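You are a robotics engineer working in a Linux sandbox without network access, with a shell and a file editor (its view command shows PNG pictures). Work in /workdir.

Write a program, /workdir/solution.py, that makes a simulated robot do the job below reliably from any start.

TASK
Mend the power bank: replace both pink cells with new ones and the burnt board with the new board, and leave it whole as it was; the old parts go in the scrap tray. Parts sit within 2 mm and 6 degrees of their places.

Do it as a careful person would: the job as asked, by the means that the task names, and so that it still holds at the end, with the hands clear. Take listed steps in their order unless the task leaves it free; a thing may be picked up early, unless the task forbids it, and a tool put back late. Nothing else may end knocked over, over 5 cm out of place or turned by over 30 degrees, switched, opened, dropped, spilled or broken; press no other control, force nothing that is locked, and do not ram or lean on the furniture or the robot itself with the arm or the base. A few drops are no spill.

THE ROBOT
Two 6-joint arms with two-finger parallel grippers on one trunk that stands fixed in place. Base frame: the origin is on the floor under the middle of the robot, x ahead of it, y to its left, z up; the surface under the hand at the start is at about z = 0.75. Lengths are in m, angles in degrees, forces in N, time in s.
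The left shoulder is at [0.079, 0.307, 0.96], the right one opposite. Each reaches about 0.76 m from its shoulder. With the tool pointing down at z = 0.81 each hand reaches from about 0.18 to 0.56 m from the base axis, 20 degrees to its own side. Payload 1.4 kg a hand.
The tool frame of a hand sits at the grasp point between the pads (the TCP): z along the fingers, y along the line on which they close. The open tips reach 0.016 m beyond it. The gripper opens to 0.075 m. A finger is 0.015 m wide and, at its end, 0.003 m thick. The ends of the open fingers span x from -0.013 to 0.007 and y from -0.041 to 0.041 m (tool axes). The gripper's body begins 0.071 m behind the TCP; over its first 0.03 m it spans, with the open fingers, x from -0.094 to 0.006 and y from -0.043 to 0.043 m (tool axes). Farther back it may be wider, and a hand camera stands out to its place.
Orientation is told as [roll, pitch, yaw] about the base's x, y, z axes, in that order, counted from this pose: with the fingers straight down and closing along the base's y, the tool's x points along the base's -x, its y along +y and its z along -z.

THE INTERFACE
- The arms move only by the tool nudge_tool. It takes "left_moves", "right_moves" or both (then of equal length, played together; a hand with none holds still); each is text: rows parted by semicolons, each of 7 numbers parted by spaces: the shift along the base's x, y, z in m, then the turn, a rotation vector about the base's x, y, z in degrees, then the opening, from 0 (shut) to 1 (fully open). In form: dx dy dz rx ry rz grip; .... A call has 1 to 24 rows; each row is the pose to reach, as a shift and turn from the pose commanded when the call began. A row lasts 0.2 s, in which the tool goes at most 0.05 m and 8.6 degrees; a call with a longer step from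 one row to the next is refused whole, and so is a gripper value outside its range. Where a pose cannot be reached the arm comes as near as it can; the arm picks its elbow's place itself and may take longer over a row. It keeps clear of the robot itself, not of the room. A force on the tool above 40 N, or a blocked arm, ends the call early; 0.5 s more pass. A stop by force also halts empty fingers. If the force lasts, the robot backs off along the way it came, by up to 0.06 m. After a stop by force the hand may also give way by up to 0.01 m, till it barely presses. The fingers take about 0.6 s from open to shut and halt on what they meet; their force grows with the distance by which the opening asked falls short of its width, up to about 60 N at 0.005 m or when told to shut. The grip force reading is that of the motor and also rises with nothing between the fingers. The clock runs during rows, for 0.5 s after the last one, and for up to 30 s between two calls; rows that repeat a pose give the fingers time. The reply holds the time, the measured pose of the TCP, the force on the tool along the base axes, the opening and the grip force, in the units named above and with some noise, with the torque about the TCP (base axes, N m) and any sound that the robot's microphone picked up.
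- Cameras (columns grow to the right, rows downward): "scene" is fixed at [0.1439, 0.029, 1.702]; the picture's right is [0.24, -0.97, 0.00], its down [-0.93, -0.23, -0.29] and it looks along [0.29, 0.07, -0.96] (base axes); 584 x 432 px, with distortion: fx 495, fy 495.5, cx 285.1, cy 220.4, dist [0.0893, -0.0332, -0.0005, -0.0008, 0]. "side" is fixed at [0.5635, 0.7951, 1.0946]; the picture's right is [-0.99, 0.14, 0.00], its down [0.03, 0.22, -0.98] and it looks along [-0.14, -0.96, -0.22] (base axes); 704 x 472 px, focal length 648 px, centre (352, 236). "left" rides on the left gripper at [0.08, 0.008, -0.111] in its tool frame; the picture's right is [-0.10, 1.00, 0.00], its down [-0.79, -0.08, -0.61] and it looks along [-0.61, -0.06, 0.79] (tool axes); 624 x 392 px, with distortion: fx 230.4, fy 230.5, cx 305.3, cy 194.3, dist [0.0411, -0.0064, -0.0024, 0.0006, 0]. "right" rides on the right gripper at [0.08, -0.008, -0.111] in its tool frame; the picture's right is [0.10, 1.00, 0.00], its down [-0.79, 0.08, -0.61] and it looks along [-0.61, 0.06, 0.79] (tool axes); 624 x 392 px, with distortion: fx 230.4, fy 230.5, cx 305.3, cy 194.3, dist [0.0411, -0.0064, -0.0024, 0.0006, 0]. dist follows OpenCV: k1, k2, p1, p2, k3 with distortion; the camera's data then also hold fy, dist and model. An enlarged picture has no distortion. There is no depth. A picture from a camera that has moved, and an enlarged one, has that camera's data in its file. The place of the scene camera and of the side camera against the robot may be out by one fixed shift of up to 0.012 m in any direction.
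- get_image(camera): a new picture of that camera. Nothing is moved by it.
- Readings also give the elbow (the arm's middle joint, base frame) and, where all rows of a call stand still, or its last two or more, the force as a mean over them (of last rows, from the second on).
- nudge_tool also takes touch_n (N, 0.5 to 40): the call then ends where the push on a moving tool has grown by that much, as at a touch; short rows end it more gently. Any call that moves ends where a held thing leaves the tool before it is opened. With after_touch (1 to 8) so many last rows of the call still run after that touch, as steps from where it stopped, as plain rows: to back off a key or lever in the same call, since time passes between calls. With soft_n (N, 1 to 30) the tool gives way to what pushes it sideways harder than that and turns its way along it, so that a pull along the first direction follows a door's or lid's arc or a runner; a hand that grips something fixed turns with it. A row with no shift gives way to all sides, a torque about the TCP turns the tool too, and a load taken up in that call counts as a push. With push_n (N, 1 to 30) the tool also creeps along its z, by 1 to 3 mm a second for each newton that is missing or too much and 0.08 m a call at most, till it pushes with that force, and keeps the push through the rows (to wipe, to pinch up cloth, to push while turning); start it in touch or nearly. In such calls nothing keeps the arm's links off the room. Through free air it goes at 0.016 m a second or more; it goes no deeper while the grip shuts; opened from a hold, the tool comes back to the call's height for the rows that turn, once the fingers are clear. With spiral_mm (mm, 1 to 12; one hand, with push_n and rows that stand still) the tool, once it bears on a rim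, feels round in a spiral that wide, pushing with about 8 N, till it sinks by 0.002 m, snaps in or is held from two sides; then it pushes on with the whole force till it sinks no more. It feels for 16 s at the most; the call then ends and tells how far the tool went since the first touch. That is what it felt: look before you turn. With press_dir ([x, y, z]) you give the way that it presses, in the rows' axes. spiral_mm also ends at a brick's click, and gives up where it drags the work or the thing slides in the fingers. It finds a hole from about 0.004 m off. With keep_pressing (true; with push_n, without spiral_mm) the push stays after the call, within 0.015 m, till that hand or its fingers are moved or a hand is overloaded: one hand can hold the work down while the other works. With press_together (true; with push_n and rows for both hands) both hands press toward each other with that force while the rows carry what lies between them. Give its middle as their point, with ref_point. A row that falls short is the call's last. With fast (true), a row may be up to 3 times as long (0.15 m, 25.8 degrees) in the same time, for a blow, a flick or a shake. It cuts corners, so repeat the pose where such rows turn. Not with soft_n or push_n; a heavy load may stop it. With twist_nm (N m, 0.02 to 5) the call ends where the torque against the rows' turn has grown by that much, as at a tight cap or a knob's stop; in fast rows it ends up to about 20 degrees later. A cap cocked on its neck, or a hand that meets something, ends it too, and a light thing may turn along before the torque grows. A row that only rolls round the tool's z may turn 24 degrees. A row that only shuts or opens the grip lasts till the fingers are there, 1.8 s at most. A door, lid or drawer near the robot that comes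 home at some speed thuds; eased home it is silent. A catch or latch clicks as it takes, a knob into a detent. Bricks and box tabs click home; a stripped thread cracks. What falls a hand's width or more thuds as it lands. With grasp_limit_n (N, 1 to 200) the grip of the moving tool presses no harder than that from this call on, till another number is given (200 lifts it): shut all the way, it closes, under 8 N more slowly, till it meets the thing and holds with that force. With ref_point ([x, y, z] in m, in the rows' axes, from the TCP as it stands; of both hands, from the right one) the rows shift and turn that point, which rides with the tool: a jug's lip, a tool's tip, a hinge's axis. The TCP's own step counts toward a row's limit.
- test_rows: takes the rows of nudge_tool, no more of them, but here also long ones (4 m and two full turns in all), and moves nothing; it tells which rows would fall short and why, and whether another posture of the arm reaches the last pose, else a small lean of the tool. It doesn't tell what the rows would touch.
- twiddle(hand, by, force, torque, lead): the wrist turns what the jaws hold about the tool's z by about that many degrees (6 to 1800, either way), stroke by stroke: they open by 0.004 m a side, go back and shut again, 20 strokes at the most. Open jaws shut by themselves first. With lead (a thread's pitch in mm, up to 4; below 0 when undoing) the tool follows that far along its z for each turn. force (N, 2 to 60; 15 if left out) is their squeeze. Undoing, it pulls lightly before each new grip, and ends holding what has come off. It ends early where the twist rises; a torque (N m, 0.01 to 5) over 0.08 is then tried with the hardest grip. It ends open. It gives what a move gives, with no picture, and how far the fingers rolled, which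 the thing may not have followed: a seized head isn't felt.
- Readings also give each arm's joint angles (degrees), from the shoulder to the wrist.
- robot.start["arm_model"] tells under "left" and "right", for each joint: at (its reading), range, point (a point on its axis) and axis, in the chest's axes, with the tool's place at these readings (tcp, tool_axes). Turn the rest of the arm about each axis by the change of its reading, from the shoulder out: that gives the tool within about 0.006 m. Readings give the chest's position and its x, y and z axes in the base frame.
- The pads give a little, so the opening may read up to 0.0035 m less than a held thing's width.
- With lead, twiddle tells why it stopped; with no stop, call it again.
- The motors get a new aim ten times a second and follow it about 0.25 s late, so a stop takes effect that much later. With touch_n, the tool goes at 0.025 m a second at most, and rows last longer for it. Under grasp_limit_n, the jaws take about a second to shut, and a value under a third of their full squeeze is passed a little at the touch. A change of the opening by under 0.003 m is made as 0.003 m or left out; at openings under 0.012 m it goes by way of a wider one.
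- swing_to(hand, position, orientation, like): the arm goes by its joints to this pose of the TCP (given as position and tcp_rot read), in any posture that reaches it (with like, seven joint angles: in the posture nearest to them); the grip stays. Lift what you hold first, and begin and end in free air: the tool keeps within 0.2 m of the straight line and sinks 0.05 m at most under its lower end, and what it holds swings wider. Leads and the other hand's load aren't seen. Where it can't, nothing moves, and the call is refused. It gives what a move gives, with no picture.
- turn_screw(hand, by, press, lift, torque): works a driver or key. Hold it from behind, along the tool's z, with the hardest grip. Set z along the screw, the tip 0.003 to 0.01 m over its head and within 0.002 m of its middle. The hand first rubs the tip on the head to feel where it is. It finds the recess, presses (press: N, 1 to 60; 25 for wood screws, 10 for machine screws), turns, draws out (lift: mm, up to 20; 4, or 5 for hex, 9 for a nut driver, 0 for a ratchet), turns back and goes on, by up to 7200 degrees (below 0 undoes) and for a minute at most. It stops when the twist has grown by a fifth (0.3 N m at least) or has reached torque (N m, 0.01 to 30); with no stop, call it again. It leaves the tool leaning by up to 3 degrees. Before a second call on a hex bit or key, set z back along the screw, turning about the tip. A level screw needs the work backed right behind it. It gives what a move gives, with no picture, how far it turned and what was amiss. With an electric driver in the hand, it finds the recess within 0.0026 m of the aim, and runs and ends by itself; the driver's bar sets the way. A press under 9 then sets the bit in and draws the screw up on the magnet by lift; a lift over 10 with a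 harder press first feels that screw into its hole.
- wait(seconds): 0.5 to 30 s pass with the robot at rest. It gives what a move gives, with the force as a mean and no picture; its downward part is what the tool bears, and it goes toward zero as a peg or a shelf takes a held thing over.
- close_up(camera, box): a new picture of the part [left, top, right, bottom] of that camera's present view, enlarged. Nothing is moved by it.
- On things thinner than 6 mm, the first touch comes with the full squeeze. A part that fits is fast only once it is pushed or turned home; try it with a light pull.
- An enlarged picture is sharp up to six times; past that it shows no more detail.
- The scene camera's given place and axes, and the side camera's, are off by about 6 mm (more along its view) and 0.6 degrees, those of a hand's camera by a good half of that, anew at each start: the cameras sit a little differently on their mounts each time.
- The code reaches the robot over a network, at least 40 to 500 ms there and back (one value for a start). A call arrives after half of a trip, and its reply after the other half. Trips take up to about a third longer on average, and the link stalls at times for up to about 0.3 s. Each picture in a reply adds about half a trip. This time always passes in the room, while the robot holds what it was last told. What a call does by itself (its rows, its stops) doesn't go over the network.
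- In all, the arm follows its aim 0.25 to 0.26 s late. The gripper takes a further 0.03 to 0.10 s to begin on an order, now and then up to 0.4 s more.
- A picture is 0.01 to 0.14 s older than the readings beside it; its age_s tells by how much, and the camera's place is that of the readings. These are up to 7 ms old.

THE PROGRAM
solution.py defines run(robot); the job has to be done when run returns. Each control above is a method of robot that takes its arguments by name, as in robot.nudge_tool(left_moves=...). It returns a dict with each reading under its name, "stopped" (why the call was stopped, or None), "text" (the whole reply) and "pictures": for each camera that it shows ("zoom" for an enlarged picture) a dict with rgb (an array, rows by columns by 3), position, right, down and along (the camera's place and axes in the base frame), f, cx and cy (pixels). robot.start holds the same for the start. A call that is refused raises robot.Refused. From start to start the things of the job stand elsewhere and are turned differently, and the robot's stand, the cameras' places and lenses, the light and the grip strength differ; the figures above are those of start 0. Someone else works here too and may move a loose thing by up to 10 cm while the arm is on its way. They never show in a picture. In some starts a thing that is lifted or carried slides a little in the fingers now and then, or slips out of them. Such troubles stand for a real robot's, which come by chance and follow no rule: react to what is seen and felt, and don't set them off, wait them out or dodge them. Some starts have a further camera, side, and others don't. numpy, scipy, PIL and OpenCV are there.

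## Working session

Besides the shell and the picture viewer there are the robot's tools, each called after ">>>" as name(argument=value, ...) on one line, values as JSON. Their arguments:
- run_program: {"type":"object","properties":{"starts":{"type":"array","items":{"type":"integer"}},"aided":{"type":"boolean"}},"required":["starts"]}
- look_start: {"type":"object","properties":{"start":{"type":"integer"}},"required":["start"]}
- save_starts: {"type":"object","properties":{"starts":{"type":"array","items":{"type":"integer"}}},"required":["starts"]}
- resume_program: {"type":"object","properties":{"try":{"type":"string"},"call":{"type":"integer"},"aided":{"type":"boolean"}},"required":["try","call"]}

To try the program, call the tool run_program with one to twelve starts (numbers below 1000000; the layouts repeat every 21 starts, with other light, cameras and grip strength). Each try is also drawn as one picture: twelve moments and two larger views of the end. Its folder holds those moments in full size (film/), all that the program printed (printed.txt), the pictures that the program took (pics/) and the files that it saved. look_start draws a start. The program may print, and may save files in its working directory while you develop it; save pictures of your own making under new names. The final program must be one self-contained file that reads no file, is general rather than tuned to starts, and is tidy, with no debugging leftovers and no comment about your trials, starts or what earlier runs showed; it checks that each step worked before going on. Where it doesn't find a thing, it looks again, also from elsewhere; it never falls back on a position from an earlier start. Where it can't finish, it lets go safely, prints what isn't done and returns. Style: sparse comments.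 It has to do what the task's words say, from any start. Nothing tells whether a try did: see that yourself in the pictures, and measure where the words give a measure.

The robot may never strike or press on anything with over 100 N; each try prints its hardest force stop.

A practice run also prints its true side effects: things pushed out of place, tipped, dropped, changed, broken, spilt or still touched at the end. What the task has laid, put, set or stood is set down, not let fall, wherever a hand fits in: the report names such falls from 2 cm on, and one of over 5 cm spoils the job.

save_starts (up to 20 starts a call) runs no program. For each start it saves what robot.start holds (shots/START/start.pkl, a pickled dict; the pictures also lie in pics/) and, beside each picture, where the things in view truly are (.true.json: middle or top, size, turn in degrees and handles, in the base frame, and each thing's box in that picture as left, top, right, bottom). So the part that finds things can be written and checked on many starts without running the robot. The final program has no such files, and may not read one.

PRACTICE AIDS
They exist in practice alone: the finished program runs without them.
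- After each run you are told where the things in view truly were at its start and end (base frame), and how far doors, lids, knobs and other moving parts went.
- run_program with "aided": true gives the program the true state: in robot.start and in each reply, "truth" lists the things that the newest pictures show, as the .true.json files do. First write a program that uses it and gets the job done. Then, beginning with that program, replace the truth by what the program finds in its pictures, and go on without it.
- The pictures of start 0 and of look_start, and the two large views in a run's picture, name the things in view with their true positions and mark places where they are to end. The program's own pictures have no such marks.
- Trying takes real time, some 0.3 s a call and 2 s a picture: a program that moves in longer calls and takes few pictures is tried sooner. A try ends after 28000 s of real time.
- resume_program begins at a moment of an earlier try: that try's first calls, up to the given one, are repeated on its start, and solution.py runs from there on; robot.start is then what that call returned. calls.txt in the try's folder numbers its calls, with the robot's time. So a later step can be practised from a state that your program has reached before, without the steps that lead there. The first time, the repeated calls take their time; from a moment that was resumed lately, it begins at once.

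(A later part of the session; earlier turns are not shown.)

```bash
cd /workdir && for d in runs/0[0-3]* runs/04[0-5]*; do rm -rf $d/pics $d/f[0-9]*.pkl; done; for d in runs/04[6-9]* runs/05*; do rm -rf $d/pics; done; du -sh runs; for r in 152 154; do echo "=== $r"; ./ctx 062_start$r 7 4 | grep -v "trial:" | cut -c1-150; done; echo === 155; grep -n "power bank\b.*\[\|MOVED power\|!!" runs/062_start155/log.txt | grep -v " f[0-9]" | cut -c1-140
```

```text
52G	runs
=== 152
  grip 0 -> 57.4
  >> c108 nudge_tool  heard: pop
  way left cost 0.0 top 373
    f36 r held:lid 0.90 171 [ 2.5 1.1 0. 0.2 -0.5 0.6]
SET_DOWN c115 lid [ 320. -160.] -60 
  way right cost 0.0 top 176
  down [-0.7 0.3 8.3 0.1 -0.1 0.2] q [ 39. 25. 125. 35. 120. 99.] F [ 1.9 -0.9 -6.9]
  !! c121 something is in the way of the lid
RECOVER c121
SET_DOWN c124 lid [ 300. -160.] 60 
  way right cost 1.0 top 164
  down [-0.6 0.8 4.8 0.2 0. -0.1] q [ 26. 10. 150. -6. 74. -31.] F [ 2.7 2.6 -8.1]
--
  press 4 z 15.8 -> z 15.7 over 27
  grip 27 -> 26.8
PICK_UP c405 new cell [left cost 10.8 B tilt -25 roll 0/0 mat [300. -40.] 120]
  way right cost 0.0 top 374
  way left cost 0.0 top 366
    f100 l m:new cell 0.09 9 [-14.7 -6.5 -5.7 -0.1 -0.7 3.8]
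    f101 l m:new cell 0.10 10 [-20.4 -2.3 2.4 0.1 1.3 3.6]
  !! c410 the new cell is not to be seen
RECOVER c410
FIND c410 new cell
--
PUSH_AGAIN c484 new cell
  way right cost 0.0 top 97
    f141 r m:power bank 0.29 179 [ 12. 3.2 2.5 0.6 -0.5 -10.6]
    f142 r m:power bank 0.69 428 [-18. -3.9 1. 0. 0.1 -9.9]
    surprise power bank [18.5 18.5 0. 0. 0. 10.2]
    f143 r m:power bank 0.78 445 [ 0.3 -0.3 0.5 -0.2 -0.1 -0. ]
  down [ 0.1 -1.7 8.4 -0.4 0. -0.2] q [ 23. 37. 98. 43. 76. -82.] F [ 1.3 0.6 -7.8]
  !! c494 something is in the way of the fingertips
RECOVER c494
PUSH_AGAIN c497 new cell
  way right cost 0.0 top 97
    f144 r m:power bank 0.73 462 [ 0.9 -1.1 0.8 -0.2 -0.1 -0.1]
    f145 r m:power bank 0.77 436 [ 0. -0.1 0.3 -0.2 -0.1 0. ]
  down [ 0.5 -0. 8.4 -0.1 0. -0.2] q [ 23. 37. 98. 43. 76. -82.] F [ 1.7 0.6 -8.2]
  !! c505 something is in the way of the fingertips
RECOVER c505
FIND c508 power bank
=== 154
    f130 l held:burnt board 0.44 60 [-0.1 0.1 0.6 -0.4 0.8 -1.5]
    f131 l held:burnt board 0.40 61 [-8.2 2.3 0.4 0.9 3.8 -1.2]
    f132 l m:scrap tray 0.85 93 [ 6.2 4.1 -0.1 -0.9 0.1 -0.2]
    f133 l held:burnt board 0.42 54 [-1.2 -0. 0.5 -1.1 -0. -2.7]
    f134 l held:burnt board 0.45 68 [-4.7 0.9 -1.2 -0.3 2.5 -1.1]
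    f135 l m:scrap tray 0.88 122 [ 3.8 2.1 0.6 -0.5 0.2 0.3]
  down [ 8.2 -2.3 17.2 -0.4 -2.6 0.7] q [ 66. 69. 46. 33. 123. 44.] F [ 1.6 -2.5 -6.3]
  !! c440 something is in the way of the burnt board
RECOVER c440
SET_DOWN c443 burnt board [ 300. -120.] -135 
  way left cost 0.0 top 76
  down [ 0.3 1.3 0.1 0.4 -0.2 0.1] q [ 51. 54. 76. 41. 50. -80.] F [-0.2 -0.4 -1. ]
=== 155
22:PICK_UP c27 power bank [left cost 0.3 A tilt -18 roll 0/0 last [400. -65.] -110]
33:SET_DOWN c47 power bank [400. -65.] -110 
46:    surprise power bank [20.4 20.4 0. 0. 0. 2.7]
53:    surprise power bank [22.5 22.5 0. 0. 0. 1.3]
76:    surprise power bank [25.6 25.6 0. 0. 0. 0.8]
83:    surprise power bank [26.9 26.9 0. 0. 0. 1.5]
105:    surprise power bank [24.3 24.3 0. 0. 0. 0.9]
112:    surprise power bank [25.1 25.1 0. 0. 0. 0.7]
200:    surprise power bank [21. 21. 0. 0. 0. 0.6]
207:    surprise power bank [22.7 22.7 0. 0. 0. 1. ]
222:  !! c344 a pose is out of reach
282:    surprise power bank [5.7 5.7 0. 0. 0. 0.9]
313:    surprise power bank [20.8 20.8 0. 0. 0. 0.9]
321:    surprise power bank [20.5 20.5 0. 0. 0. 0.7]
476:PICK_UP c668 power bank [right cost 1.8 B tilt -25 roll 0/0 last [414. -84.] -146]
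481:    surprise power bank [19.3 19.3 0. 0. 0. 1.1]
488:SET_DOWN c688 power bank [414. -84.] -146 
500:AT power bank  [420. -80. 751.] -147 err [-0.4 5. ] -2
```

```bash
cd /workdir && du -sh runs/062_start155/* | sort -h | tail -3; du -sh runs/0[0-3]* 2>/dev/null | sort -h | tail -3;  sed -n 1,56p runs/062_start155/log.txt | grep -v "trial:\(new\|scrap\)" | cut -c1-150; sed -n 216,224p runs/062_start155/log.txt | cut -c1-150
```

```text
19M	runs/062_start155/s0688.pkl
19M	runs/062_start155/s0701.pkl
50M	runs/062_start155/pics
19M	runs/036_start19
43M	runs/012_start9
44M	runs/012_start18
    f1 l see_fingers: 0.88 122 [ 7.8 1.1 -10. 0.1 0.3 0.1]
    f2 r see_fingers: 0.90 134 [ 0.5 -1.9 -1.4 0.1 -0.1 0.3]
    f3 l see_fingers: 0.90 84 [ 0.5 0.4 -0.7 0. 0.1 0. ]
    f4 r see_fingers: 0.68 72 [ 0.3 0.5 0.4 -0. -0.2 -0. ]
    f5 s trial:power bank 0.86 200 [ 1.7 5.7 10.3 -1.6 2.6 -4.6]
    f6 s trial:power bank 0.45 90 [ 1.4 2.9 -1.2 0. -0.9 -4.1]
    f7 s trial:power bank 0.67 147 [ 1.6 1.3 1.5 -0.3 0.2 -4.3]
    wait
    f20 r m:scrap tray 0.87 94 [ 5.4 15.7 12. 1. -1.3 0.1]
PICK_UP c27 power bank [left cost 0.3 A tilt -18 roll 0/0 last [400. -65.] -110]
  way left cost 0.0 top 363
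    f21 l see_fingers: 0.77 112 [-0.1 0.4 -0.4 -0.1 0.2 0. ]
    f22 l m:power bank 0.88 152 [-16.2 6.8 2.6 1.1 3.7 -2.6]
    f23 l m:power bank 0.82 146 [-0.2 -1. -0.6 0.4 1.7 -0.2]
    f24 l m:power bank 0.87 159 [ 0.8 0.3 -0.6 0. 0.7 0.1]
    f25 l m:power bank 0.90 170 [ 0.4 -0.1 -0.7 0.2 0.3 0.1]
    f26 l m:power bank 0.88 167 [-0.1 -0.3 -0.4 0.2 0.1 -0. ]
  down [ 0.4 0.7 -1.1 0.1 -0.1 -0.3] q [ 53. 68. 45. 71. 70. -95.] F [ 0.1 -0. -0.8]
  grip 0 -> 57.4
    f27 l held:power bank 0.87 167 [-0.6 -2.3 0.1 -0.2 -0.3 -1. ]
SET_DOWN c47 power bank [400. -65.] -110 
  way left cost 0.0 top 46
  down [-0. -0.1 0.2 -0.1 0.1 0.1] q [ 51. 65. 52. 57. 73. -57.] F [ 0.8 -0.7 -2.9]
  press 4 [ 0. 0. -9.8 0. 0. 0. ] -> [-0. 1.9 -1.2 0.5 -0.1 0.1] over 16
  grip 67 -> 67.4
    f28 l m:power bank 0.88 162 [ 0.2 -0.1 0.1 0.2 -0. -0.2]
PULL_OUT c60 lid [left cost 5.2 A tilt -25 roll 0/0 mat [420. 200.] 0]
HOLD_CASE c60 right [57.  0.] -90 
  way left cost 0.0 top 376
  way right cost 0.0 top 359
    wait
    f29 r see_fingers: 0.55 57 [-0.6 -0.6 -0.3 0.2 -0.2 -0.1]
    f30 r m:power bank 0.85 277 [-20.2 -2.3 0. 1. -1.7 1.5]
    surprise power bank [20.4 20.4 0. 0. 0. 2.7]
    f31 r m:power bank 0.76 252 [-0.7 -1.1 -0.1 0.3 -0.9 -0.1]
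    f32 r m:power bank 0.78 239 [ 0.2 -0.9 -0.4 0. -0.5 -0.1]
  down [ 0. 2.4 -0.1 1.5 0.1 0.2] q [ 10. 29. 136. -14. 49. 38.] F [ 0.1 0.3 -2.2]
  press 18  -> [-1.2 -2.3 -4.4 -0.9 0.4 -0.1] over 68
  way left cost 0.0 top 364
    f33 l m:power bank 0.86 155 [21.9 5. -1.8 0.5 -0.2 -0.8]
    surprise power bank [22.5 22.5 0. 0. 0. 1.3]
    f34 l m:power bank 0.89 217 [ 0.7 0.3 -2.1 0.7 -0. 0.3]
    f35 l m:power bank 0.83 257 [-1.1 -0.5 -1.2 -0.2 0.2 0. ]
    wait
    f106 l held:pink cell 0.80 60 [-0.7 -2.2 -0.9 -0.4 0.1 -0.5]
SET_DOWN c342 pink cell [ 530. -152.] -83 scrap tray
  way left cost 0.0 top 69
    f107 l held:pink cell 0.72 56 [ 0. -1.1 -0.5 0.1 0. -0.4]
    f108 l m:scrap tray 0.85 112 [18.4 -6.5 -0.8 0.3 -0.9 0.9]
    surprise scrap tray [19.6 19.6 0. 0. 0. 1.6]
  !! c344 a pose is out of reach
RECOVER c344
SET_DOWN c345 pink cell [ 460. -140.] -90 
```

```bash
cd /workdir; df -h . | tail -1; ls; ls runs | tail -30; wc -l src/*.py
```

```text
/dev/vda        252G   54G   28G  67% /
b2.py
base.py
bench.py
build.sh
c1.py
c2.py
c3.py
c4.py
c5.py
ctx
dev.py
devhook.py
e.py
e1.py
e_insert.py
e_teardown.py
exp1.py
fits_012_start18.pkl
fits_012_start9.pkl
fm.py
fm2.py
lg
log.txt
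mc.pkl
mont.py
off.py
offl.py
p1.py
pics
pr.sh
r1.pkl
r1.py
r2.py
r3.py
r4.py
r5.py
r6.py
r7.py
r8.py
runs
shots
sm
snap
solution.py
src
src_old
start0
sub.py
sv.py
t1.py
t10.py
t11.py
t12.py
t13.py
t14.py
t15.py
t16.py
t17.py
t18.py
t19.py
t2.py
t20.py
t21.py
t22.py
t23.py
t24.py
t25.py
t26.py
t3.py
t4.py
t5.py
t6.py
t7.py
t8.py
t9.py
v
x.txt
058_start134
058_start135
058_start136
058_start137
058_start138
058_start139
059_start134
060_start140
060_start141
060_start142
060_start143
060_start144
060_start145
060_start147
060_start148
060_start149
060_start150
061_start141
062_start151
062_start152
062_start153
062_start154
062_start155
062_start156
062_start157
062_start158
062_start159
062_start160
062_start161
062_start162
   156 src/a_geom.py
   292 src/b_arm.py
   316 src/c_vision.py
   105 src/d_shapes.py
   102 src/e_colour.py
   345 src/f_sight.py
   232 src/g_room.py
   265 src/h_plan.py
   535 src/i_job.py
  2348 total
```

```bash
cd /workdir; cat build.sh lg sm ctx sub.py; cat devhook.py
```

```text
#!/bin/sh
# build.sh final | dev ['python line']
cd /workdir
case $1 in
final) cat src/*.py > solution.py;;
dev) cat src/*.py devhook.py > solution.py; echo "$2" >> solution.py;;
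esac
python3 -c "import ast;ast.parse(open('solution.py').read())"
python3 -m pyflakes solution.py 2>/dev/null | head
#!/bin/sh
# lg run [from] [n] : log without fits
grep -v "^    f[0-9]\|^    wait" runs/$1/log.txt | tail -n +${2:-1} | head -${3:-40} | cut -c1-190
#!/bin/sh
# sm runprefix : troubles per run
for d in $(ls -d runs/$1_start* | sort -t t -k3 -n); do echo "== $d: $(grep -c '^P[IU][CL]' $d/log.txt) picks, $(grep -c 'TRUE' $d/log.txt) puts"; grep -n '!!\|Traceback\|Error\|^FIND\|^PUSH_AG\|^LAY' $d/log.txt | head -${2:-8} | cut -c1-130; done
#!/bin/sh
# ctx run [before] [after]: lines round each trouble
grep -v "^    wait" runs/$1/log.txt | grep -B${2:-8} -A${3:-0} '!!' | cut -c1-140
def sub(f,a,b,n=1):
    f='/workdir/'+('' if '.' in f else 'src/')+(f if '.' in f else {'a':'a_geom','b':'b_arm','c':'c_vision','d':'d_shapes','e':'e_colour','f':'f_sight','g':'g_room','h':'h_plan','i':'i_job'}[f]+'.py')
    s=open(f).read(); assert s.count(a)>=1,(f,a); open(f,'w').write(s.replace(a,b,n))


# ======== DEV ONLY
import pickle, os, time, sys, io, traceback
np.set_printoptions(precision=1, suppress=True, linewidth=170)
S6 = np.array([1e3] * 3 + [1 / DEG] * 3)
DEV = {"n": 0, "calls": 0, "pics": 0, "log": None, "t0": time.time()}
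def L(*a):
    if DEV["log"] is None: DEV["log"] = open("log.txt", "w", 1)
    DEV["log"].write(" ".join(" ".join(str(x).split()) if isinstance(x, np.ndarray) else str(x) for x in a) + "\n")
def dev_draw(view, shape, T, hid):
    im = (255 * (np.clip(view.rgb[:, :, ::-1], 0, 255) / 255) ** .65).astype(np.uint8).copy()
    rows = shape.outline(view, T, hid)
    if len(rows):
        n, found, clear = find_edges(view, T, rows, 2.5)
        u = view.project(apply(T, rows[:, :3])); miss = np.abs((n * (found - u)).sum(1))
        for a, m, c in zip(u, miss, clear):
            cv2.circle(im, tuple(int(v) for v in np.round(a * 8)), 8, (0, 255, 0) if m < 1.3 and c > .3 else (255, 0, 255), -1, cv2.LINE_AA, 3)
    return im
class Pick(pickle.Pickler):
    def persistent_id(self, o):
        if o is DEV.get("robot"): return "robot"
        if isinstance(o, type) and globals().get(o.__name__) is o and o.__module__ == __name__: return o.__name__
        if isinstance(o, Shape):
            for k, v in globals().items():
                if v is o: return k
class Unpick(pickle.Unpickler):
    def persistent_load(self, k): return DEV.get("robot") if k == "robot" else globals()[k]
def dump(o, f):
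    with open(f, "wb") as h: Pick(h).dump(o)
def undump(f): return Unpick(open(f, "rb")).load()
_fit = fit
def fit(view, shape, T, prior, hidden_by=(), reach=3 * MM, swing=3.0, depth=0.0):
    r = _fit(view, shape, T, prior, hidden_by, reach, swing, depth)
    if not DEV.get("robot"): return r
    DEV["n"] += 1
    fr = sys._getframe(1)
    if fr.f_code.co_name.startswith("<"): fr = fr.f_back
    if fr.f_back.f_code.co_name == "measure_held": fr = fr.f_back
    th = fr.f_locals.get("thing"); name = fr.f_code.co_name.replace("measure_", "").replace("measure", "m") + ":" + (th.name if th else "")
    im = dev_draw(view, shape, r.T, hidden_by)
    cv2.putText(im, "%d %s %.2f" % (DEV["n"], name, r.merit), (3, 14), 0, .5, (0, 255, 255))
    cv2.imwrite("f%04d.jpg" % DEV["n"], im, [1, 80])
    L("    f%d" % DEV["n"], view.camera[0], name, "%.2f" % r.merit, r.count, (gap(r.T, T) * S6).round(1))
    if DEV.get("keep"):
        v = copy.copy(view); v.smooth = {}; v.rgb = cv2.imencode(".png", view.rgb.astype(np.uint8))[1]
        dump(dict(name=name, v=v, T0=T, T=r.T, prior=prior, reach=reach, swing=swing, h=list(hidden_by), shape=th and th.shape,
                  seats=[(t.shape, t.seat) for t in DEV["job"].sight.things if t.seat]), "f%04d.pkl" % DEV["n"])
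    return r
_fade = Estimate.fade
def fade(self, key, keep, sigma):
    if DEV.get("robot") and sys._getframe(1).f_code.co_name == "learn": L("    surprise", getattr(key, "name", key), sigma * (S6 if isinstance(key, Thing) else 1))
    _fade(self, key, keep, sigma)
Estimate.fade = fade
_call = Link.call
def call(self, name, **a):
    r = _call(self, name, **a); DEV["calls"] += 1; DEV["pics"] += name in ("close_up", "get_image")
    if r.get("truth"):
        DEV["truth"] = r["truth"]; was = DEV.setdefault("was", {}); names = [t["name"] for t in r["truth"]]
        for t in r["truth"]:
            n = t["name"]
            if "centre" in t and not any(w in n for w in ("cell", "board", "power bank lid", "pick", "scrap tray top")) and names.count(n) == 1 and n != "scrap tray":
                if n in was and norm(np.subtract(t["centre"], was[n][0])) > (0.006 if "case" in n else 0.004) and not DEV["job"].case.arm:
                    L("  MOVED", n, (np.subtract(t["centre"], was[n][0]) * 1e3).round(), "c%d-%d" % (was[n][1], DEV["calls"]))
                was[n] = t["centre"], DEV["calls"]
    known = ("stops so far", "clock", "left_", "right_", "chest", "left joints", "right joints")
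    extra = [l for l in r.get("text", "").splitlines() if not l.startswith(known)] if name not in ("close_up", "get_image") else []
    if name == "wait": L("    wait")
    if extra or r.get("stopped"): L("  >> c%d" % DEV["calls"], name, r.get("stopped") or "", *[e[:150] for e in extra if not e.startswith("stopped")])
    return r
Link.call = call
_book = Job.book_scrap
def book(self, part): _book(self, part); L("  booked", part.name, part.base is self.tray, part.base and (part.offset[:3, 3] * 1e3).round(), "err", true_of(part) and true_of(self.tray) and ((self.sight.where(part) - self.sight.where(self.tray))[:2, 3] - np.subtract(true_of(part)["centre"], true_of(self.tray)["centre"])[:2]) * 1e3)
Job.book_scrap = book
def true(name): return [t for t in DEV.get("truth") or [] if t["name"] == name]
NAMES = {"power bank": "power bank case", "lid": "white power bank lid", "cell clip": "yellow cell clip", "new cell": "new green cell", "scrap tray": "red scrap tray"}
def true_of(th):
    p = DEV["job"].sight.where(th)[:3, 3]; ts = true(NAMES.get(th.name, th.name))
    return min(ts, key=lambda t: norm(p - t["centre"])) if ts else None
def true_off(th, seat):
    c, t = true_of(DEV["job"].case), true_of(th)
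    if not (c and t): return ""
    mid = (th.shape.low + th.shape.high) / 2 * (0, 0, 1)
    return "TRUE %s yaw %d tilt %d" % (((apply(inv(flat(*c["centre"][:2], TABLE, c["yaw"])), t["centre"]) - apply(SEATS[seat], mid)) * 1e3).round(0), wrap(t["yaw"] - c["yaw"]), t["tilt"])
def say(x):
    if isinstance(x, Thing): return x.name
    if isinstance(x, Arm): return x.hand
    if isinstance(x, Leg): return "[%s cost %.1f %s tilt %.0f roll %s %s %s %.0f]" % (x.arm.hand, x.cost, "AB"[int(x.grasp[0, 0] > 0)], np.degrees(np.arcsin(x.grasp[0, 2] * np.sign(x.grasp[0, 0]))), "" if x.roll is None else "%.0f/%.0f" % (np.degrees(np.arctan2(x.roll[2, 1], x.roll[2, 2])), yaw_of(x.roll)), "last" if x.last else "mat", (x.target[:2, 3] * 1e3).round(), yaw_of(x.target))
    if isinstance(x, np.ndarray) and x.shape == (4, 4): return "%s %.0f" % ((x[:2, 3] * 1e3).round(), yaw_of(x))
    return x if isinstance(x, str) else ""
def logged(cls, name):
    f = getattr(cls, name)
    def g(self, *a, **k):
        if DEV.get("robot") and name != "carry": L("%s c%d" % (name.upper(), DEV["calls"]), *map(say, a))
        try: return f(self, *a, **k)
        except Trouble as e:
            if not getattr(e, "told", 0): L("  !! c%d" % DEV["calls"], e); e.told = 1
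            raise
    setattr(cls, name, g)
for n in ("carry", "find", "pick_up", "pull_out", "hold_case", "set_down", "put_in", "recover", "push_again", "lay_aside", "inspect_tray", "trace"):
    if hasattr(Job, n): logged(Job, n)
def load_off(arm):
    s = DEV["job"].sight; th = arm.load
    if not th: return ""
    seat = min(SEATS, key=lambda k: norm(gap(s.where(s.case) @ SEATS[k], s.where(th))[:3]) + (th.kind not in k))
    g = gap(inv(s.where(s.case)) @ s.where(th), SEATS[seat]) * S6
    return g if norm(g[:3]) < 30 else "z %.1f" % ((s.where(th)[2, 3] - TABLE) * 1e3)
_press = Arm.press
def press(self, n):
    z = self.T; a = load_off(self); _press(self, n)
    if n > 2: L("  press %.0f" % n, a, "->", load_off(self) if self.load and self.load.kind != "case" else gap(self.T, z) * S6, "over %.0f" % (overshoot(self.hand, self.joints, self.aim) * 1e3))
Arm.press = press
_creep = Arm.creep
def creep(self, T, *a):
    _creep(self, T, *a)
    if sys._getframe(1).f_code.co_name == "close_on": L("    fine", gap(self.T, T)[:3] * 1e3, "F %.1f" % self.force[2])
Arm.creep = creep
_grip = Arm.grip
def grip(self, o): _grip(self, o); L("  grip %.0f -> %.1f" % (o, self.width))
Arm.grip = grip
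_play = Arm.play
def play(self, aims):
    d = DEV.get("drop")
    if d and d["arm"] is self and self.opening == 0 and self.width > 10:
        ks = [k for k, q in enumerate(aims) if fk(self.hand, q)[2, 3] > d["z"]]
        if "frac" in d: ks = [int(d["frac"] * len(aims))] if sys._getframe(2).f_code.co_name == "go" and len(aims) > 4 else []
        if ks:
            DEV["drop"] = None; _play(self, aims[:ks[0] + 1]); load, self.load = self.load, None
            L("  ** DROP at %.0f" % ((self.T[2, 3] - d["z0"]) * 1e3))
            for o in (self.width + 5, 0): self.opening = o; _play(self, [self.aim] * 3)
            self.load = load; self.settle()
            raise Trouble("the %s slipped (sabotage)" % d["name"])
    _play(self, aims)
Arm.play = play
_close = Job.close_on
def close_on(self, arm, thing, leg):
    r = _close(self, arm, thing, leg); DEV["drop"] = None
    if DEV.get("sabotage"):
        rng = DEV.setdefault("rng", np.random.default_rng(int(abs(self.home[0, 3] if self.home is not None else arm.T[0, 3]) * 1e6)))
        key = id(thing), bool(thing.seat)
        if thing.kind != "case" and key not in DEV.setdefault("dropped", set()) and rng.uniform() < DEV["sabotage"]:
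            DEV["dropped"].add(key); z = fk(arm.hand, arm.aim)[2, 3]
            DEV["drop"] = dict(arm=arm, name=thing.name, z0=arm.T[2, 3], z=z + (rng.uniform(0.025, 0.04) if thing.seat else rng.uniform(0.012, 0.029)))
            if rng.uniform() < DEV.get("midair", 0): DEV["drop"]["frac"] = rng.uniform(0.15, 0.99)
    return r
Job.close_on = close_on
_descend = Job.descend
def descend(self, arm, goal, *a, **k):
    r = _descend(self, arm, goal, *a, **k); G = goal(); e = gap(arm.T, G) * S6; R = turn(2, yaw_of(G @ DOWN))[:3, :3]
    L("  down", np.r_[e[:3] @ R, e[3:] @ R], "q", arm.joints.round(0), "F", arm.force); return r
Job.descend = descend
_way = Room.way
def way(self, arm, end):
    p = _way(self, arm, end)
    if DEV.get("robot"): L("  way", arm.hand, "cost %.1f" % self.crowding(*balls(arm.hand, p, arm.opening)).max(), "top %.0f" % ((fk(arm.hand, p)[:, 2, 3].max() - TABLE) * 1e3))
    return p
Room.way = way
_put = Job.put_in
def put_in(self, part, seat):
    try: _put(self, part, seat)
    finally: L("  ", true_off(part, seat))
Job.put_in = put_in
_step = Job.step
def save_state(job, f):
    job.link.now.pop("pictures", None); job.link.now.pop("truth", None)
    for v in job.sight.lenses.values(): v.rgb = None; v.smooth = {}
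    for v, _ in job.room.charts: v.smooth = {}
    job.__dict__.pop("survey", None); dump(job, f)
def step(self):
    save_state(self, "s%04d.pkl" % DEV["calls"])
    if DEV.get("until") and DEV["until"](self): return False
    try: return _step(self)
    except Trouble: raise
    except Exception: L(traceback.format_exc()); raise
Job.step = step
def report(job):
    for th in job.sight.things:
        if not th.lost:
            t = true_of(th); T = job.sight.where(th)
            L("AT", th.name, th.seat or "", (T[:3, 3] * 1e3).round(), round(yaw_of(T)), *(("err", (T[:2, 3] - t["centre"][:2]) * 1e3, round(wrap(yaw_of(T) - t["yaw"]))) if t else ()))
    L("BOTTLE", None if job.room.bottle is None else job.room.bottle * 1e3)
    print("troubles", open("log.txt").read().count("!!"), "calls", DEV["calls"], "pics", DEV["pics"], "real %.0f cpu %.0f" % (time.time() - DEV["t0"], time.process_time()))
def run(robot):
    DEV["robot"] = robot; DEV["truth"] = robot.start.get("truth")
    try:
        if DEV.get("resume"):
            job = DEV["job"] = undump(DEV["resume"]); job.link.now.update(robot.start); DEV["calls"] = int(DEV["resume"][-8:-4]); job.survey = lambda: None; job.__dict__.setdefault("pushable", []); job.watched = job.pulled = None; DEV.get("exp", Job.mend)(job)
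        else:
            job = DEV["job"] = Job(robot); job.mend()
    except Exception:
        L(traceback.format_exc()); print(traceback.format_exc()[-400:])
    report(job)
def shot(job, tag):
    for cam in ("left", "right", "scene", "side"):
        try: cv2.imwrite("x_%s_%s.jpg" % (tag, cam), job.link.call("get_image", camera=cam)["pictures"][cam]["rgb"][:, :, ::-1])
        except Exception: pass
_glide = Arm.glide
def glide(self, *a, **k):
    fr = sys._getframe(1)
    try: _glide(self, *a, **k)
    finally:
        if fr.f_code.co_name == "pull_out" and DEV.get("pulls"):
            j = DEV["job"]; h = j.holder
            L("    lift", fr.f_locals.get("lift"), gap(self.T, fr.f_locals["start"]) * S6, "w %.1f" % self.width, "F", self.force,
              "| holder", apply(inv(j.sight.where(j.case)), apply(h.T, (0, 0, 0.016))) * 1e3, "w %.1f" % h.width)
Arm.glide = glide
```

```bash
cd /workdir; rm -f runs/04*/s*.pkl runs/05*/s*.pkl runs/060*/s*.pkl runs/03*/s*.pkl; df -h . | tail -1; cat src/f_sight.py
```

```text
/dev/vda        252G   16G   66G  20% /


# ---------------------------------------------------------------- keeping track of things

def column_gap(level, rise):
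    """Distance to an upright body, from the signed distances to its outline and to its top."""
    return np.hypot(np.maximum(level, 0), np.maximum(rise, 0)) + np.minimum(np.maximum(level, rise), 0)


def outline_gap(P, T, low, high):
    """Level signed distance to a box that lies about flat at T."""
    d = np.abs((P[..., :2] - T[:2, 3]) @ turn(2, yaw_of(T))[:2, :2] - (low + high)[:2] / 2) - (high - low)[:2] / 2
    return column_gap(d[..., 0], d[..., 1])


def footprint(shape, margin=0.0):
    """Points over a shape's plan, with a margin on the sides where the fingers go."""
    low, high = shape.low - (0, margin, 0), shape.high + (0, margin, 0)
    xs, ys = (np.linspace(low[i], high[i], 2 + int((high[i] - low[i]) / 0.017)) for i in (0, 1))
    return np.array([(x, y, 0) for x in xs for y in ys])


def innovation(found, T, prior, noise):
    """What the picture alone says of the step from T to the fitted pose, and how far that can be trusted."""
    covariance = np.linalg.inv(found.info + spread(500, 500, 500, 500))
    miss = covariance @ (found.info + prior) @ gap(found.T, T)
    return miss, covariance * max(1, found.count / 15) + np.diag(noise ** 2)


def lies_otherwise(view, shape, found, hidden):
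    """Whether a picture that matches only fairly shows the lid end for end, or the clip on another of its faces."""
    def refit(other, T, yaw):
        return fit(view, other, T @ turn(2, yaw), spread(10, 6, 5, 10), hidden, 9 * MM, 10)

    if shape is LID and found.merit < 0.86:
        back = refit(LID, found.T, 180)
        return back.merit > max(found.merit, refit(LID, back.T, 180).merit) + 0.06
    return shape in CLIPS and found.merit < 0.8 and any(
        refit(other, found.T, yaw).merit > found.merit + 0.1 for other in CLIPS if other is not shape for yaw in (0, 180))


class Thing:
    """Something on the bench: loose, in a hand, or riding on a base (seated in the case, or in the tray)."""

    def __init__(self, name, kind, shape):
        self.name, self.kind, self.shape = name, kind, shape
        self.rest = TABLE + {"cell": 9 * MM, "board": 6 * MM}.get(kind, 0)
        self.lost, self.width = True, 0.0
        self.stuck = self.balked = 0
        self.base = self.offset = self.seat = self.arm = self.before_camera = self.as_taken = None

    @property
    def in_hand(self):
        return self.arm.mount @ self.before_camera

    def freed(self):
        if self.arm:
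            self.arm.load = None
        self.base = self.seat = self.arm = None
        self.lost = False

    def taken(self, arm, in_hand):
        self.freed()
        self.arm, arm.load, self.width = arm, self, arm.width
        self.before_camera = self.as_taken = inv(arm.mount) @ in_hand

    def rides(self, base, offset, seat=None):
        self.freed()
        self.base, self.offset, self.seat = base, offset, seat


class Sight:
    def __init__(self, robot):
        self.link, self.estimate = Link(robot), Estimate()
        self.arms = {hand: Arm(self.link, self.estimate, hand) for hand in HANDS}
        self.case = Thing("power bank", "case", CASE)
        self.things = []
        self.lenses = {}
        for camera in ("scene",) + HANDS:
            picture = (robot.start.get("pictures") or {}).get(camera)
            if picture is None:
                picture = self.link.call("get_image", camera=camera)["pictures"][camera]
            lens = View(picture)
            if camera in HANDS:
                lens.T = inv(self.arms[camera].reading) @ lens.T
            self.lenses[camera] = lens
        self.estimate.set("scene", self.lenses["scene"].T, sigmas(7, 10, 0.7, 0.7))

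    def where(self, thing):
        if thing.arm:
            return thing.arm.T @ thing.in_hand
        if thing.base:
            return self.where(thing.base) @ thing.offset
        return self.estimate.value[thing]

    def note(self, thing, T, sigma):
        """The thing now lies loose at about T."""
        thing.freed()
        self.estimate.set(thing, T, sigma)
        if thing not in self.things:
            self.things.append(thing)

    def shape_of(self, thing):
        if thing is not self.case:
            return thing.shape
        seated = [t for t in self.things if t.seat]
        shown = [t for t in seated if t.seat == "lid"] or seated
        return CASE.joined([(t.shape, SEATS[t.seat]) for t in shown])

    def on_case(self, thing, T):
        """Whether a loose part at T has fallen onto the case."""
        if thing is self.case or thing.kind == "tray" or self.case not in self.things:
            return False
        return outline_gap(apply(T, footprint(thing.shape)), self.where(self.case), CASE.low, CASE.high).min() < -6 * MM

    def place(self, view):
        """Correct the pose that a picture gives for its camera, by the latest knowledge."""
        lens, arm = self.lenses[view.camera].T, self.arms.get(view.camera)
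        if arm:
            view.T = fk(arm.hand, ik(arm.hand, view.given @ inv(lens)) + arm.error) @ arm.mount @ lens
        else:
            view.T = self.estimate.value["scene"] @ inv(lens) @ view.given
        return view

    def lens(self, camera):
        """The view of a camera as it stands; it holds no new picture."""
        view, arm = copy.copy(self.lenses[camera]), self.arms.get(camera)
        view.T = arm.T @ arm.mount @ view.T if arm else self.estimate.value["scene"]
        return view

    def snap(self, camera, points=None, margin=0.01):
        """A new picture from a camera at rest, enlarged to the given points."""
        def take():
            if points is None:
                return View(self.link.call("get_image", camera=camera)["pictures"][camera], camera)
            return View(self.link.call("close_up", camera=camera, box=self.frame(camera, points, margin))["pictures"]["zoom"], camera)

        view = take()
        arm, lens = self.arms.get(camera), self.lenses[camera]
        if arm and norm(apply(arm.reading, lens.eye) - view.eye) > 0.9 * MM:
            arm.rest()
            view = take()
            lens.T = inv(arm.reading) @ view.T
        return self.place(view)

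    def frame(self, camera, points, margin):
        lens = self.lens(camera)
        u = lens.project(points)
        scale = lens.f[0] / norm(np.mean(points, 0) - lens.eye)
        low, high = np.maximum(u.min(0) - margin * scale, 0), np.minimum(u.max(0) + margin * scale, lens.size)
        half = lens.size * np.clip(((high - low) / lens.size).max(), max(1 / 6, 0.18 * MM * scale), 1) / 2
        middle = np.clip((low + high) / 2, half, lens.size - half)
        return [int(v) for v in np.r_[middle - half, middle + half]]

    def blockers(self, thing, T):
        solids = []
        for arm in self.arms.values():
            solids += finger_shape(round(arm.width)).at(arm.T, 1.0 * MM)
        for other in self.things:
            if other is not thing and not (other.base or other).lost and not (other.seat and thing is self.case):
                there = self.where(other)
                if norm(there[:3, 3] - T[:3, 3]) < 0.16:
                    solids += other.shape.at(there, MM * (0.8 if other.arm else 0 if other.seat or other is self.case else 4))
        return solids

    def errors(self, camera, thing):
        """How the filter's unknowns move a thing against the camera."""
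        p = self.where(thing)[:3, 3]
        if camera == "scene":
            return {thing: np.eye(6), "scene": -lever(p - self.estimate.value["scene"][:3, 3])}
        arm = self.arms[camera]
        T = arm.T
        A = lever(p - T[:3, 3])
        joints = -A @ jacobian(camera, arm.q) * DEG
        return {thing: np.eye(6), (camera, "zero"): joints, (camera, "play"): joints,
                (camera, "mount"): -A @ np.kron(np.eye(2), T[:3, :3])}

    def doubt(self, camera, thing):
        return math.sqrt(self.estimate.doubt(self.errors(camera, thing))[:3, :3].trace())

    def measure(self, view, thing, stray=0.2):
        """Fit a loose thing, which may have strayed by so many mm, and tell the filter; True if it was seen."""
        T = self.where(thing)
        self.estimate.fade(thing, np.ones(6), sigmas(stray, 0, 0, stray * 0.7))
        shape, hidden = self.shape_of(thing), self.blockers(thing, T)
        best = None
        for extra, depth in ((1.0, 0.0), (6.0, 12 * MM)):
            doubt = 2 * self.estimate.doubt(self.errors(view.camera, thing)) + np.diag(sigmas(extra, 1, 0.4, extra) ** 2)
            prior = np.linalg.inv(doubt)
            found = fit(view, shape, T, prior, hidden, reach=min(0.035, 1.7 * math.sqrt(doubt[:3, :3].trace()) + MM),
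                        swing=min(15.0, 2 * math.sqrt(doubt[5, 5]) / DEG + 1), depth=depth)
            least = best[0].merit + 0.08 if best else 0.5 + 0.15 * ramp(apart(found.T, T), 0.01, 0.02)
            if found.count >= 25 and found.merit >= least:
                best = found, prior
                if found.merit >= (0.62 if math.sqrt(doubt[2, 2]) < 4 * MM else 0.8):
                    break
        if best is None or lies_otherwise(view, shape, best[0], hidden):
            return False
        self.learn(view, thing, *best)
        return True

    def learn(self, view, thing, found, prior):
        T = self.where(thing)
        parts = self.errors(view.camera, thing)
        ray = T[:3, 3] - view.eye
        far = norm(ray)
        miss, noise = innovation(found, T, prior, sigmas(0.1 + 0.6 * far, 0.15 + 1.5 * far, 0.4, 0.1))
        noise[:3, :3] += np.outer(ray, ray) * (0.012 * far) ** 2
        step = gap(found.T, T)
        shift, swing = norm(step[:3]) / MM, norm(step[3:]) / DEG + 0.3
        arm = {(view.camera, "zero"): Arm.ZERO / 2} if view.camera in HANDS else {}
        # A surprise is put down to the thing having slid, else to the arm, else to the thing having tipped.
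        for doubts in ({}, {thing: sigmas(shift, 0, 0, swing)}, {thing: sigmas(2, 3, 2, 1), **arm},
                       {thing: sigmas(shift, shift / 2, swing, swing), **arm}):
            extra = sum(parts[key] * sigma ** 2 @ parts[key].T for key, sigma in doubts.items())
            if miss @ np.linalg.solve(self.estimate.doubt(parts) + extra + noise, miss) < (22 if doubts else 14):
                break
        for key, sigma in doubts.items():
            self.estimate.fade(key, np.ones(6), sigma)
        self.estimate.update(parts, miss, noise)
        self.place(view)

    def look(self, camera, thing, stray=0.2):
        """Measure a thing, and what the camera's hand holds, in a new picture."""
        T = self.where(thing)
        points = apply(T, self.shape_of(thing).corners)
        load = self.arms[camera].load if camera in HANDS else None
        if load and norm(self.where(load)[:3, 3] - T[:3, 3]) < 0.08:
            points = np.vstack([points, apply(self.where(load), load.shape.corners)])
        else:
            load = None
        view = self.snap(camera, points, 0.006 + 2 * self.doubt(camera, thing) + 2 * stray * MM)
        if load:
            self.measure_held(view, load)
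        return self.measure(view, thing, stray)

    def measure_held(self, view, thing):
        """Fit a thing between the fingers, where it may have slid; True if it was seen there."""
        tool = thing.arm.T
        T = tool @ thing.arm.mount @ thing.as_taken
        axes = np.kron(np.eye(2), tool[:3, :3])
        firm, slid, unturned = (axes * np.square([slide * MM, 0.8 * MM, slide * MM, 1.5 * DEG, pitch * DEG, 1.5 * DEG]) @ axes.T
                                for slide, pitch in ((1.2, 0.8), (5.0, 8.0), (3.0, 0.2)))

        def trial(doubt, reach):
            prior = np.linalg.inv(doubt)
            found = fit(view, self.shape_of(thing), T, prior, self.blockers(thing, T), reach=reach, swing=2)
            return found.merit * (found.count >= 20), *innovation(found, T, prior, sigmas(0.15, 0.15, 0.4, 0.2))

        merit, miss, noise = trial(3 * firm, 3.5 * MM)
        if merit < 0.55:
            merit, miss, noise = trial(slid, 12 * MM)
        if merit < 0.55:
            return False
        if abs(miss[3:] @ tool[:3, 1]) > 2.5 * DEG:
            # A turn between the pads is believed only if it matches clearly better than none.
            plain = trial(unturned, 3.5 * MM)
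            if plain[0] > merit - 0.1:
                merit, miss, noise = plain
        doubt = firm if miss @ np.linalg.solve(firm + noise, miss) < 14 else slid
        thing.before_camera = inv(tool @ thing.arm.mount) @ nudged(T, doubt @ np.linalg.solve(doubt + noise, miss))
        if doubt is slid:
            thing.as_taken = thing.before_camera
        return True

    def see_fingers(self, arm):
        """Find how the hand's camera sits, from the outline of the fingers."""
        key = arm.hand, "mount"
        shape = finger_shape(round(arm.width, 1))
        view = self.snap(arm.hand, apply(arm.T, [(0.004, y, z) for y in (-0.05, 0.05) for z in (0.016, -0.03)]))
        view.T = inv(arm.T) @ view.T
        doubt = self.estimate.doubt({key: np.eye(6)})
        prior = np.linalg.inv(doubt + np.diag(sigmas(0.3, 0.3, 0.1, 0.1) ** 2))
        outline = Shape(shape.parts, shape.solids[-1:])
        found = fit(view, outline, np.eye(4), prior, reach=2.5 * math.sqrt(doubt[1, 1]) + 2 * MM, swing=0)
        if found.share < 0.6:
            return False
        self.estimate.update({key: -np.eye(6)}, *innovation(found, np.eye(4), prior, sigmas(0.2, 0.2, 0.3, 0.3)))
        return True

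    def overview(self, camera):
        """A whole picture, with the tone that the mat has in it."""
        view = self.snap(camera)
        P = grid((0.22, 0.7), (-0.32, 0.36), TABLE, 6 * MM).reshape(-1, 3)
        keep = view.shows(P)
        for arm in self.arms.values():
            for solid in finger_shape(round(arm.width)).at(arm.T, 3 * MM):
                keep &= ~solid.hides(view.eye, P)
        view.mat = usual_tone(tones(view.sample(view.project(P[keep] if keep.sum() > 50 else P)[None], 1.0))[0])
        return view

    def guesses(self, view, thing, group):
        """The poses to try for a thing seen at these level ones, each with whether it rests on another thing."""
        def raised(T, way):
            return shifted(T, way * unit(view.eye - T[:3, 3]))

        perched = self.on_case(thing, group[0])
        guesses = [(raised(T, 0.01 * (perched and not thing.base)), perched) for T in group]
        rims = [outline_gap(apply(group[0], footprint(thing.shape)), self.where(t), t.shape.low, t.shape.high)
                for t in self.things if t.kind in ("case", "tray")]
        if thing.kind == "cell" and any(np.abs(gaps).min() < 8 * MM for gaps in rims):
            guesses += [(raised(T, 0.02) @ turn(1, pitch), True) for T in group for pitch in (30, -30)]
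        return guesses

    def spot(self, view, thing, window):
        """Search a window of an overview for a thing and make sure of it close up; True if it was found."""
        shapes = CLIPS if thing.kind == "clip" else [self.shape_of(thing)]
        doubles = [self.where(t) for t in self.things
                   if t is not thing and not t.lost and (t.shape is thing.shape or t.kind == "clip" and not t.seat)]
        heading = self.where(thing)[:3, 0] if thing in self.things else np.zeros(3)
        lie = np.array({"cell": (3, 2), "board": (6, 2), "clip": (2, 2), "lid": (1.5, 1)}.get(thing.kind, (0.3, 0.2)))

        def fresh(T):
            return all(norm((T - double)[:2, 3]) > 0.014 for double in doubles)

        def trial(zoom, shape, T, perched):
            height, tilt = lie + 5 * perched
            prior = spread(10, height + 4, tilt + (1 if view.camera == "scene" else 3), 10)
            found = fit(zoom, shape, T, prior, self.blockers(thing, T), 9 * MM, 10, 0.01 * (perched or shape is LID))
            paint = painted(zoom, shape, found.T)
            likely = 0.02 * (T[:3, 0] @ heading) + 0.08 * (shape is CLIP) - 0.1 * (tilt_of(T) > 1)
            return found.merit + 0.4 * paint + likely, found, paint, shape, T, prior, sigmas(40, height, tilt, 15)

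        level = self.where(thing)[2, 3] if thing.base else thing.rest
        starts = list(filter(fresh, candidates(view, shapes[0], level, window)))
        for _ in range(4):
            if not starts:
                break
            lead = starts[0]
            group = [T for T in starts if apart(T, lead) < 0.025][:2] + [lead @ F for F in reversals(shapes[0])]
            starts = [T for T in starts if apart(T, lead) >= 0.025]
            guesses = self.guesses(view, thing, group)
            zoom = self.snap(view.camera, np.vstack([apply(T, shapes[0].corners) for T, _ in guesses]), 0.015)
            zoom.mat = view.mat
            trials = [trial(zoom, shape, *guess) for shape in shapes for guess in guesses]
            _, found, paint, shape, T, prior, sigma = max(trials, key=lambda t: t[0])
            if (found.merit >= 0.5 and found.count >= 25 and paint > max(0.3, 1.05 - found.merit) and fresh(found.T)
                    and view.shows(apply(found.T, shape.corners), -4).all()):
                if thing.kind == "clip":
                    thing.shape = shape
                self.note(thing, T, sigma)
                self.learn(zoom, thing, found, prior)
                self.place(view)
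                return True
        return False
```

```bash
cd /workdir; head -60 runs/062_start155/log.txt | cut -c1-170
```

```text
    f1 l see_fingers: 0.88 122 [ 7.8 1.1 -10. 0.1 0.3 0.1]
    f2 r see_fingers: 0.90 134 [ 0.5 -1.9 -1.4 0.1 -0.1 0.3]
    f3 l see_fingers: 0.90 84 [ 0.5 0.4 -0.7 0. 0.1 0. ]
    f4 r see_fingers: 0.68 72 [ 0.3 0.5 0.4 -0. -0.2 -0. ]
    f5 s trial:power bank 0.86 200 [ 1.7 5.7 10.3 -1.6 2.6 -4.6]
    f6 s trial:power bank 0.45 90 [ 1.4 2.9 -1.2 0. -0.9 -4.1]
    f7 s trial:power bank 0.67 147 [ 1.6 1.3 1.5 -0.3 0.2 -4.3]
    f8 s trial:scrap tray 0.82 133 [ -3.1 -3.5 -14.2 -0.2 0.7 -2.2]
    f9 s trial:scrap tray 0.82 133 [ -3.1 -3.5 -14.2 -0.2 0.7 -2.2]
    f10 s trial:scrap tray 0.82 133 [ -3.1 -3.5 -14.2 -0.2 0.7 -2.2]
    f11 s trial:new cell 0.89 104 [ 1.2 1.4 14.3 -0.3 -0.7 5.1]
    f12 s trial:new cell 0.69 81 [ 0.4 0. 2.9 -1.1 -2.5 5.3]
    f13 s trial:new cell 0.70 82 [-7.6 4. 3. -1.2 -2.4 5.3]
    f14 s trial:new cell 0.80 94 [-2.4 2.4 -7.6 -0.2 -0.5 -0.1]
    f15 s trial:new cell 0.67 81 [-0.5 0.6 2.6 1.1 3.1 -0. ]
    f16 s trial:new cell 0.67 81 [ 7.5 -1.4 2.5 1.1 3.1 -0. ]
    f17 s trial:new board 0.63 114 [ 2.6 1.9 15.9 -0.6 -1.4 0.2]
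    f18 s trial:new board 0.28 35 [ 2.6 7.7 6. 2.9 -1.9 26. ]
    f19 s trial:new board 0.49 66 [ 1. 1.4 8.4 -2.9 -0.4 0.1]
    wait
    f20 r m:scrap tray 0.87 94 [ 5.4 15.7 12. 1. -1.3 0.1]
PICK_UP c27 power bank [left cost 0.3 A tilt -18 roll 0/0 last [400. -65.] -110]
  way left cost 0.0 top 363
    f21 l see_fingers: 0.77 112 [-0.1 0.4 -0.4 -0.1 0.2 0. ]
    f22 l m:power bank 0.88 152 [-16.2 6.8 2.6 1.1 3.7 -2.6]
    f23 l m:power bank 0.82 146 [-0.2 -1. -0.6 0.4 1.7 -0.2]
    f24 l m:power bank 0.87 159 [ 0.8 0.3 -0.6 0. 0.7 0.1]
    f25 l m:power bank 0.90 170 [ 0.4 -0.1 -0.7 0.2 0.3 0.1]
    f26 l m:power bank 0.88 167 [-0.1 -0.3 -0.4 0.2 0.1 -0. ]
  down [ 0.4 0.7 -1.1 0.1 -0.1 -0.3] q [ 53. 68. 45. 71. 70. -95.] F [ 0.1 -0. -0.8]
  grip 0 -> 57.4
    f27 l held:power bank 0.87 167 [-0.6 -2.3 0.1 -0.2 -0.3 -1. ]
SET_DOWN c47 power bank [400. -65.] -110 
  way left cost 0.0 top 46
  down [-0. -0.1 0.2 -0.1 0.1 0.1] q [ 51. 65. 52. 57. 73. -57.] F [ 0.8 -0.7 -2.9]
  press 4 [ 0. 0. -9.8 0. 0. 0. ] -> [-0. 1.9 -1.2 0.5 -0.1 0.1] over 16
  grip 67 -> 67.4
    f28 l m:power bank 0.88 162 [ 0.2 -0.1 0.1 0.2 -0. -0.2]
PULL_OUT c60 lid [left cost 5.2 A tilt -25 roll 0/0 mat [420. 200.] 0]
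HOLD_CASE c60 right [57.  0.] -90 
  way left cost 0.0 top 376
  way right cost 0.0 top 359
    wait
    f29 r see_fingers: 0.55 57 [-0.6 -0.6 -0.3 0.2 -0.2 -0.1]
    f30 r m:power bank 0.85 277 [-20.2 -2.3 0. 1. -1.7 1.5]
    surprise power bank [20.4 20.4 0. 0. 0. 2.7]
    f31 r m:power bank 0.76 252 [-0.7 -1.1 -0.1 0.3 -0.9 -0.1]
    f32 r m:power bank 0.78 239 [ 0.2 -0.9 -0.4 0. -0.5 -0.1]
  down [ 0. 2.4 -0.1 1.5 0.1 0.2] q [ 10. 29. 136. -14. 49. 38.] F [ 0.1 0.3 -2.2]
  press 18  -> [-1.2 -2.3 -4.4 -0.9 0.4 -0.1] over 68
  way left cost 0.0 top 364
    f33 l m:power bank 0.86 155 [21.9 5. -1.8 0.5 -0.2 -0.8]
    surprise power bank [22.5 22.5 0. 0. 0. 1.3]
    f34 l m:power bank 0.89 217 [ 0.7 0.3 -2.1 0.7 -0. 0.3]
    f35 l m:power bank 0.83 257 [-1.1 -0.5 -1.2 -0.2 0.2 0. ]
    wait
    f36 l m:power bank 0.78 218 [-1.3 -1. -0.9 -0.2 0.2 -0.1]
    f37 l m:power bank 0.78 226 [-1. -0.9 -0.4 -0.1 0.1 -0.1]
  down [-0.3 0.1 -0.9 0. -0.1 0. ] q [ 42. 52. 74. 47. 66. -66.] F [-0.1 0.1 0.2]
  grip 0 -> 57.2
```

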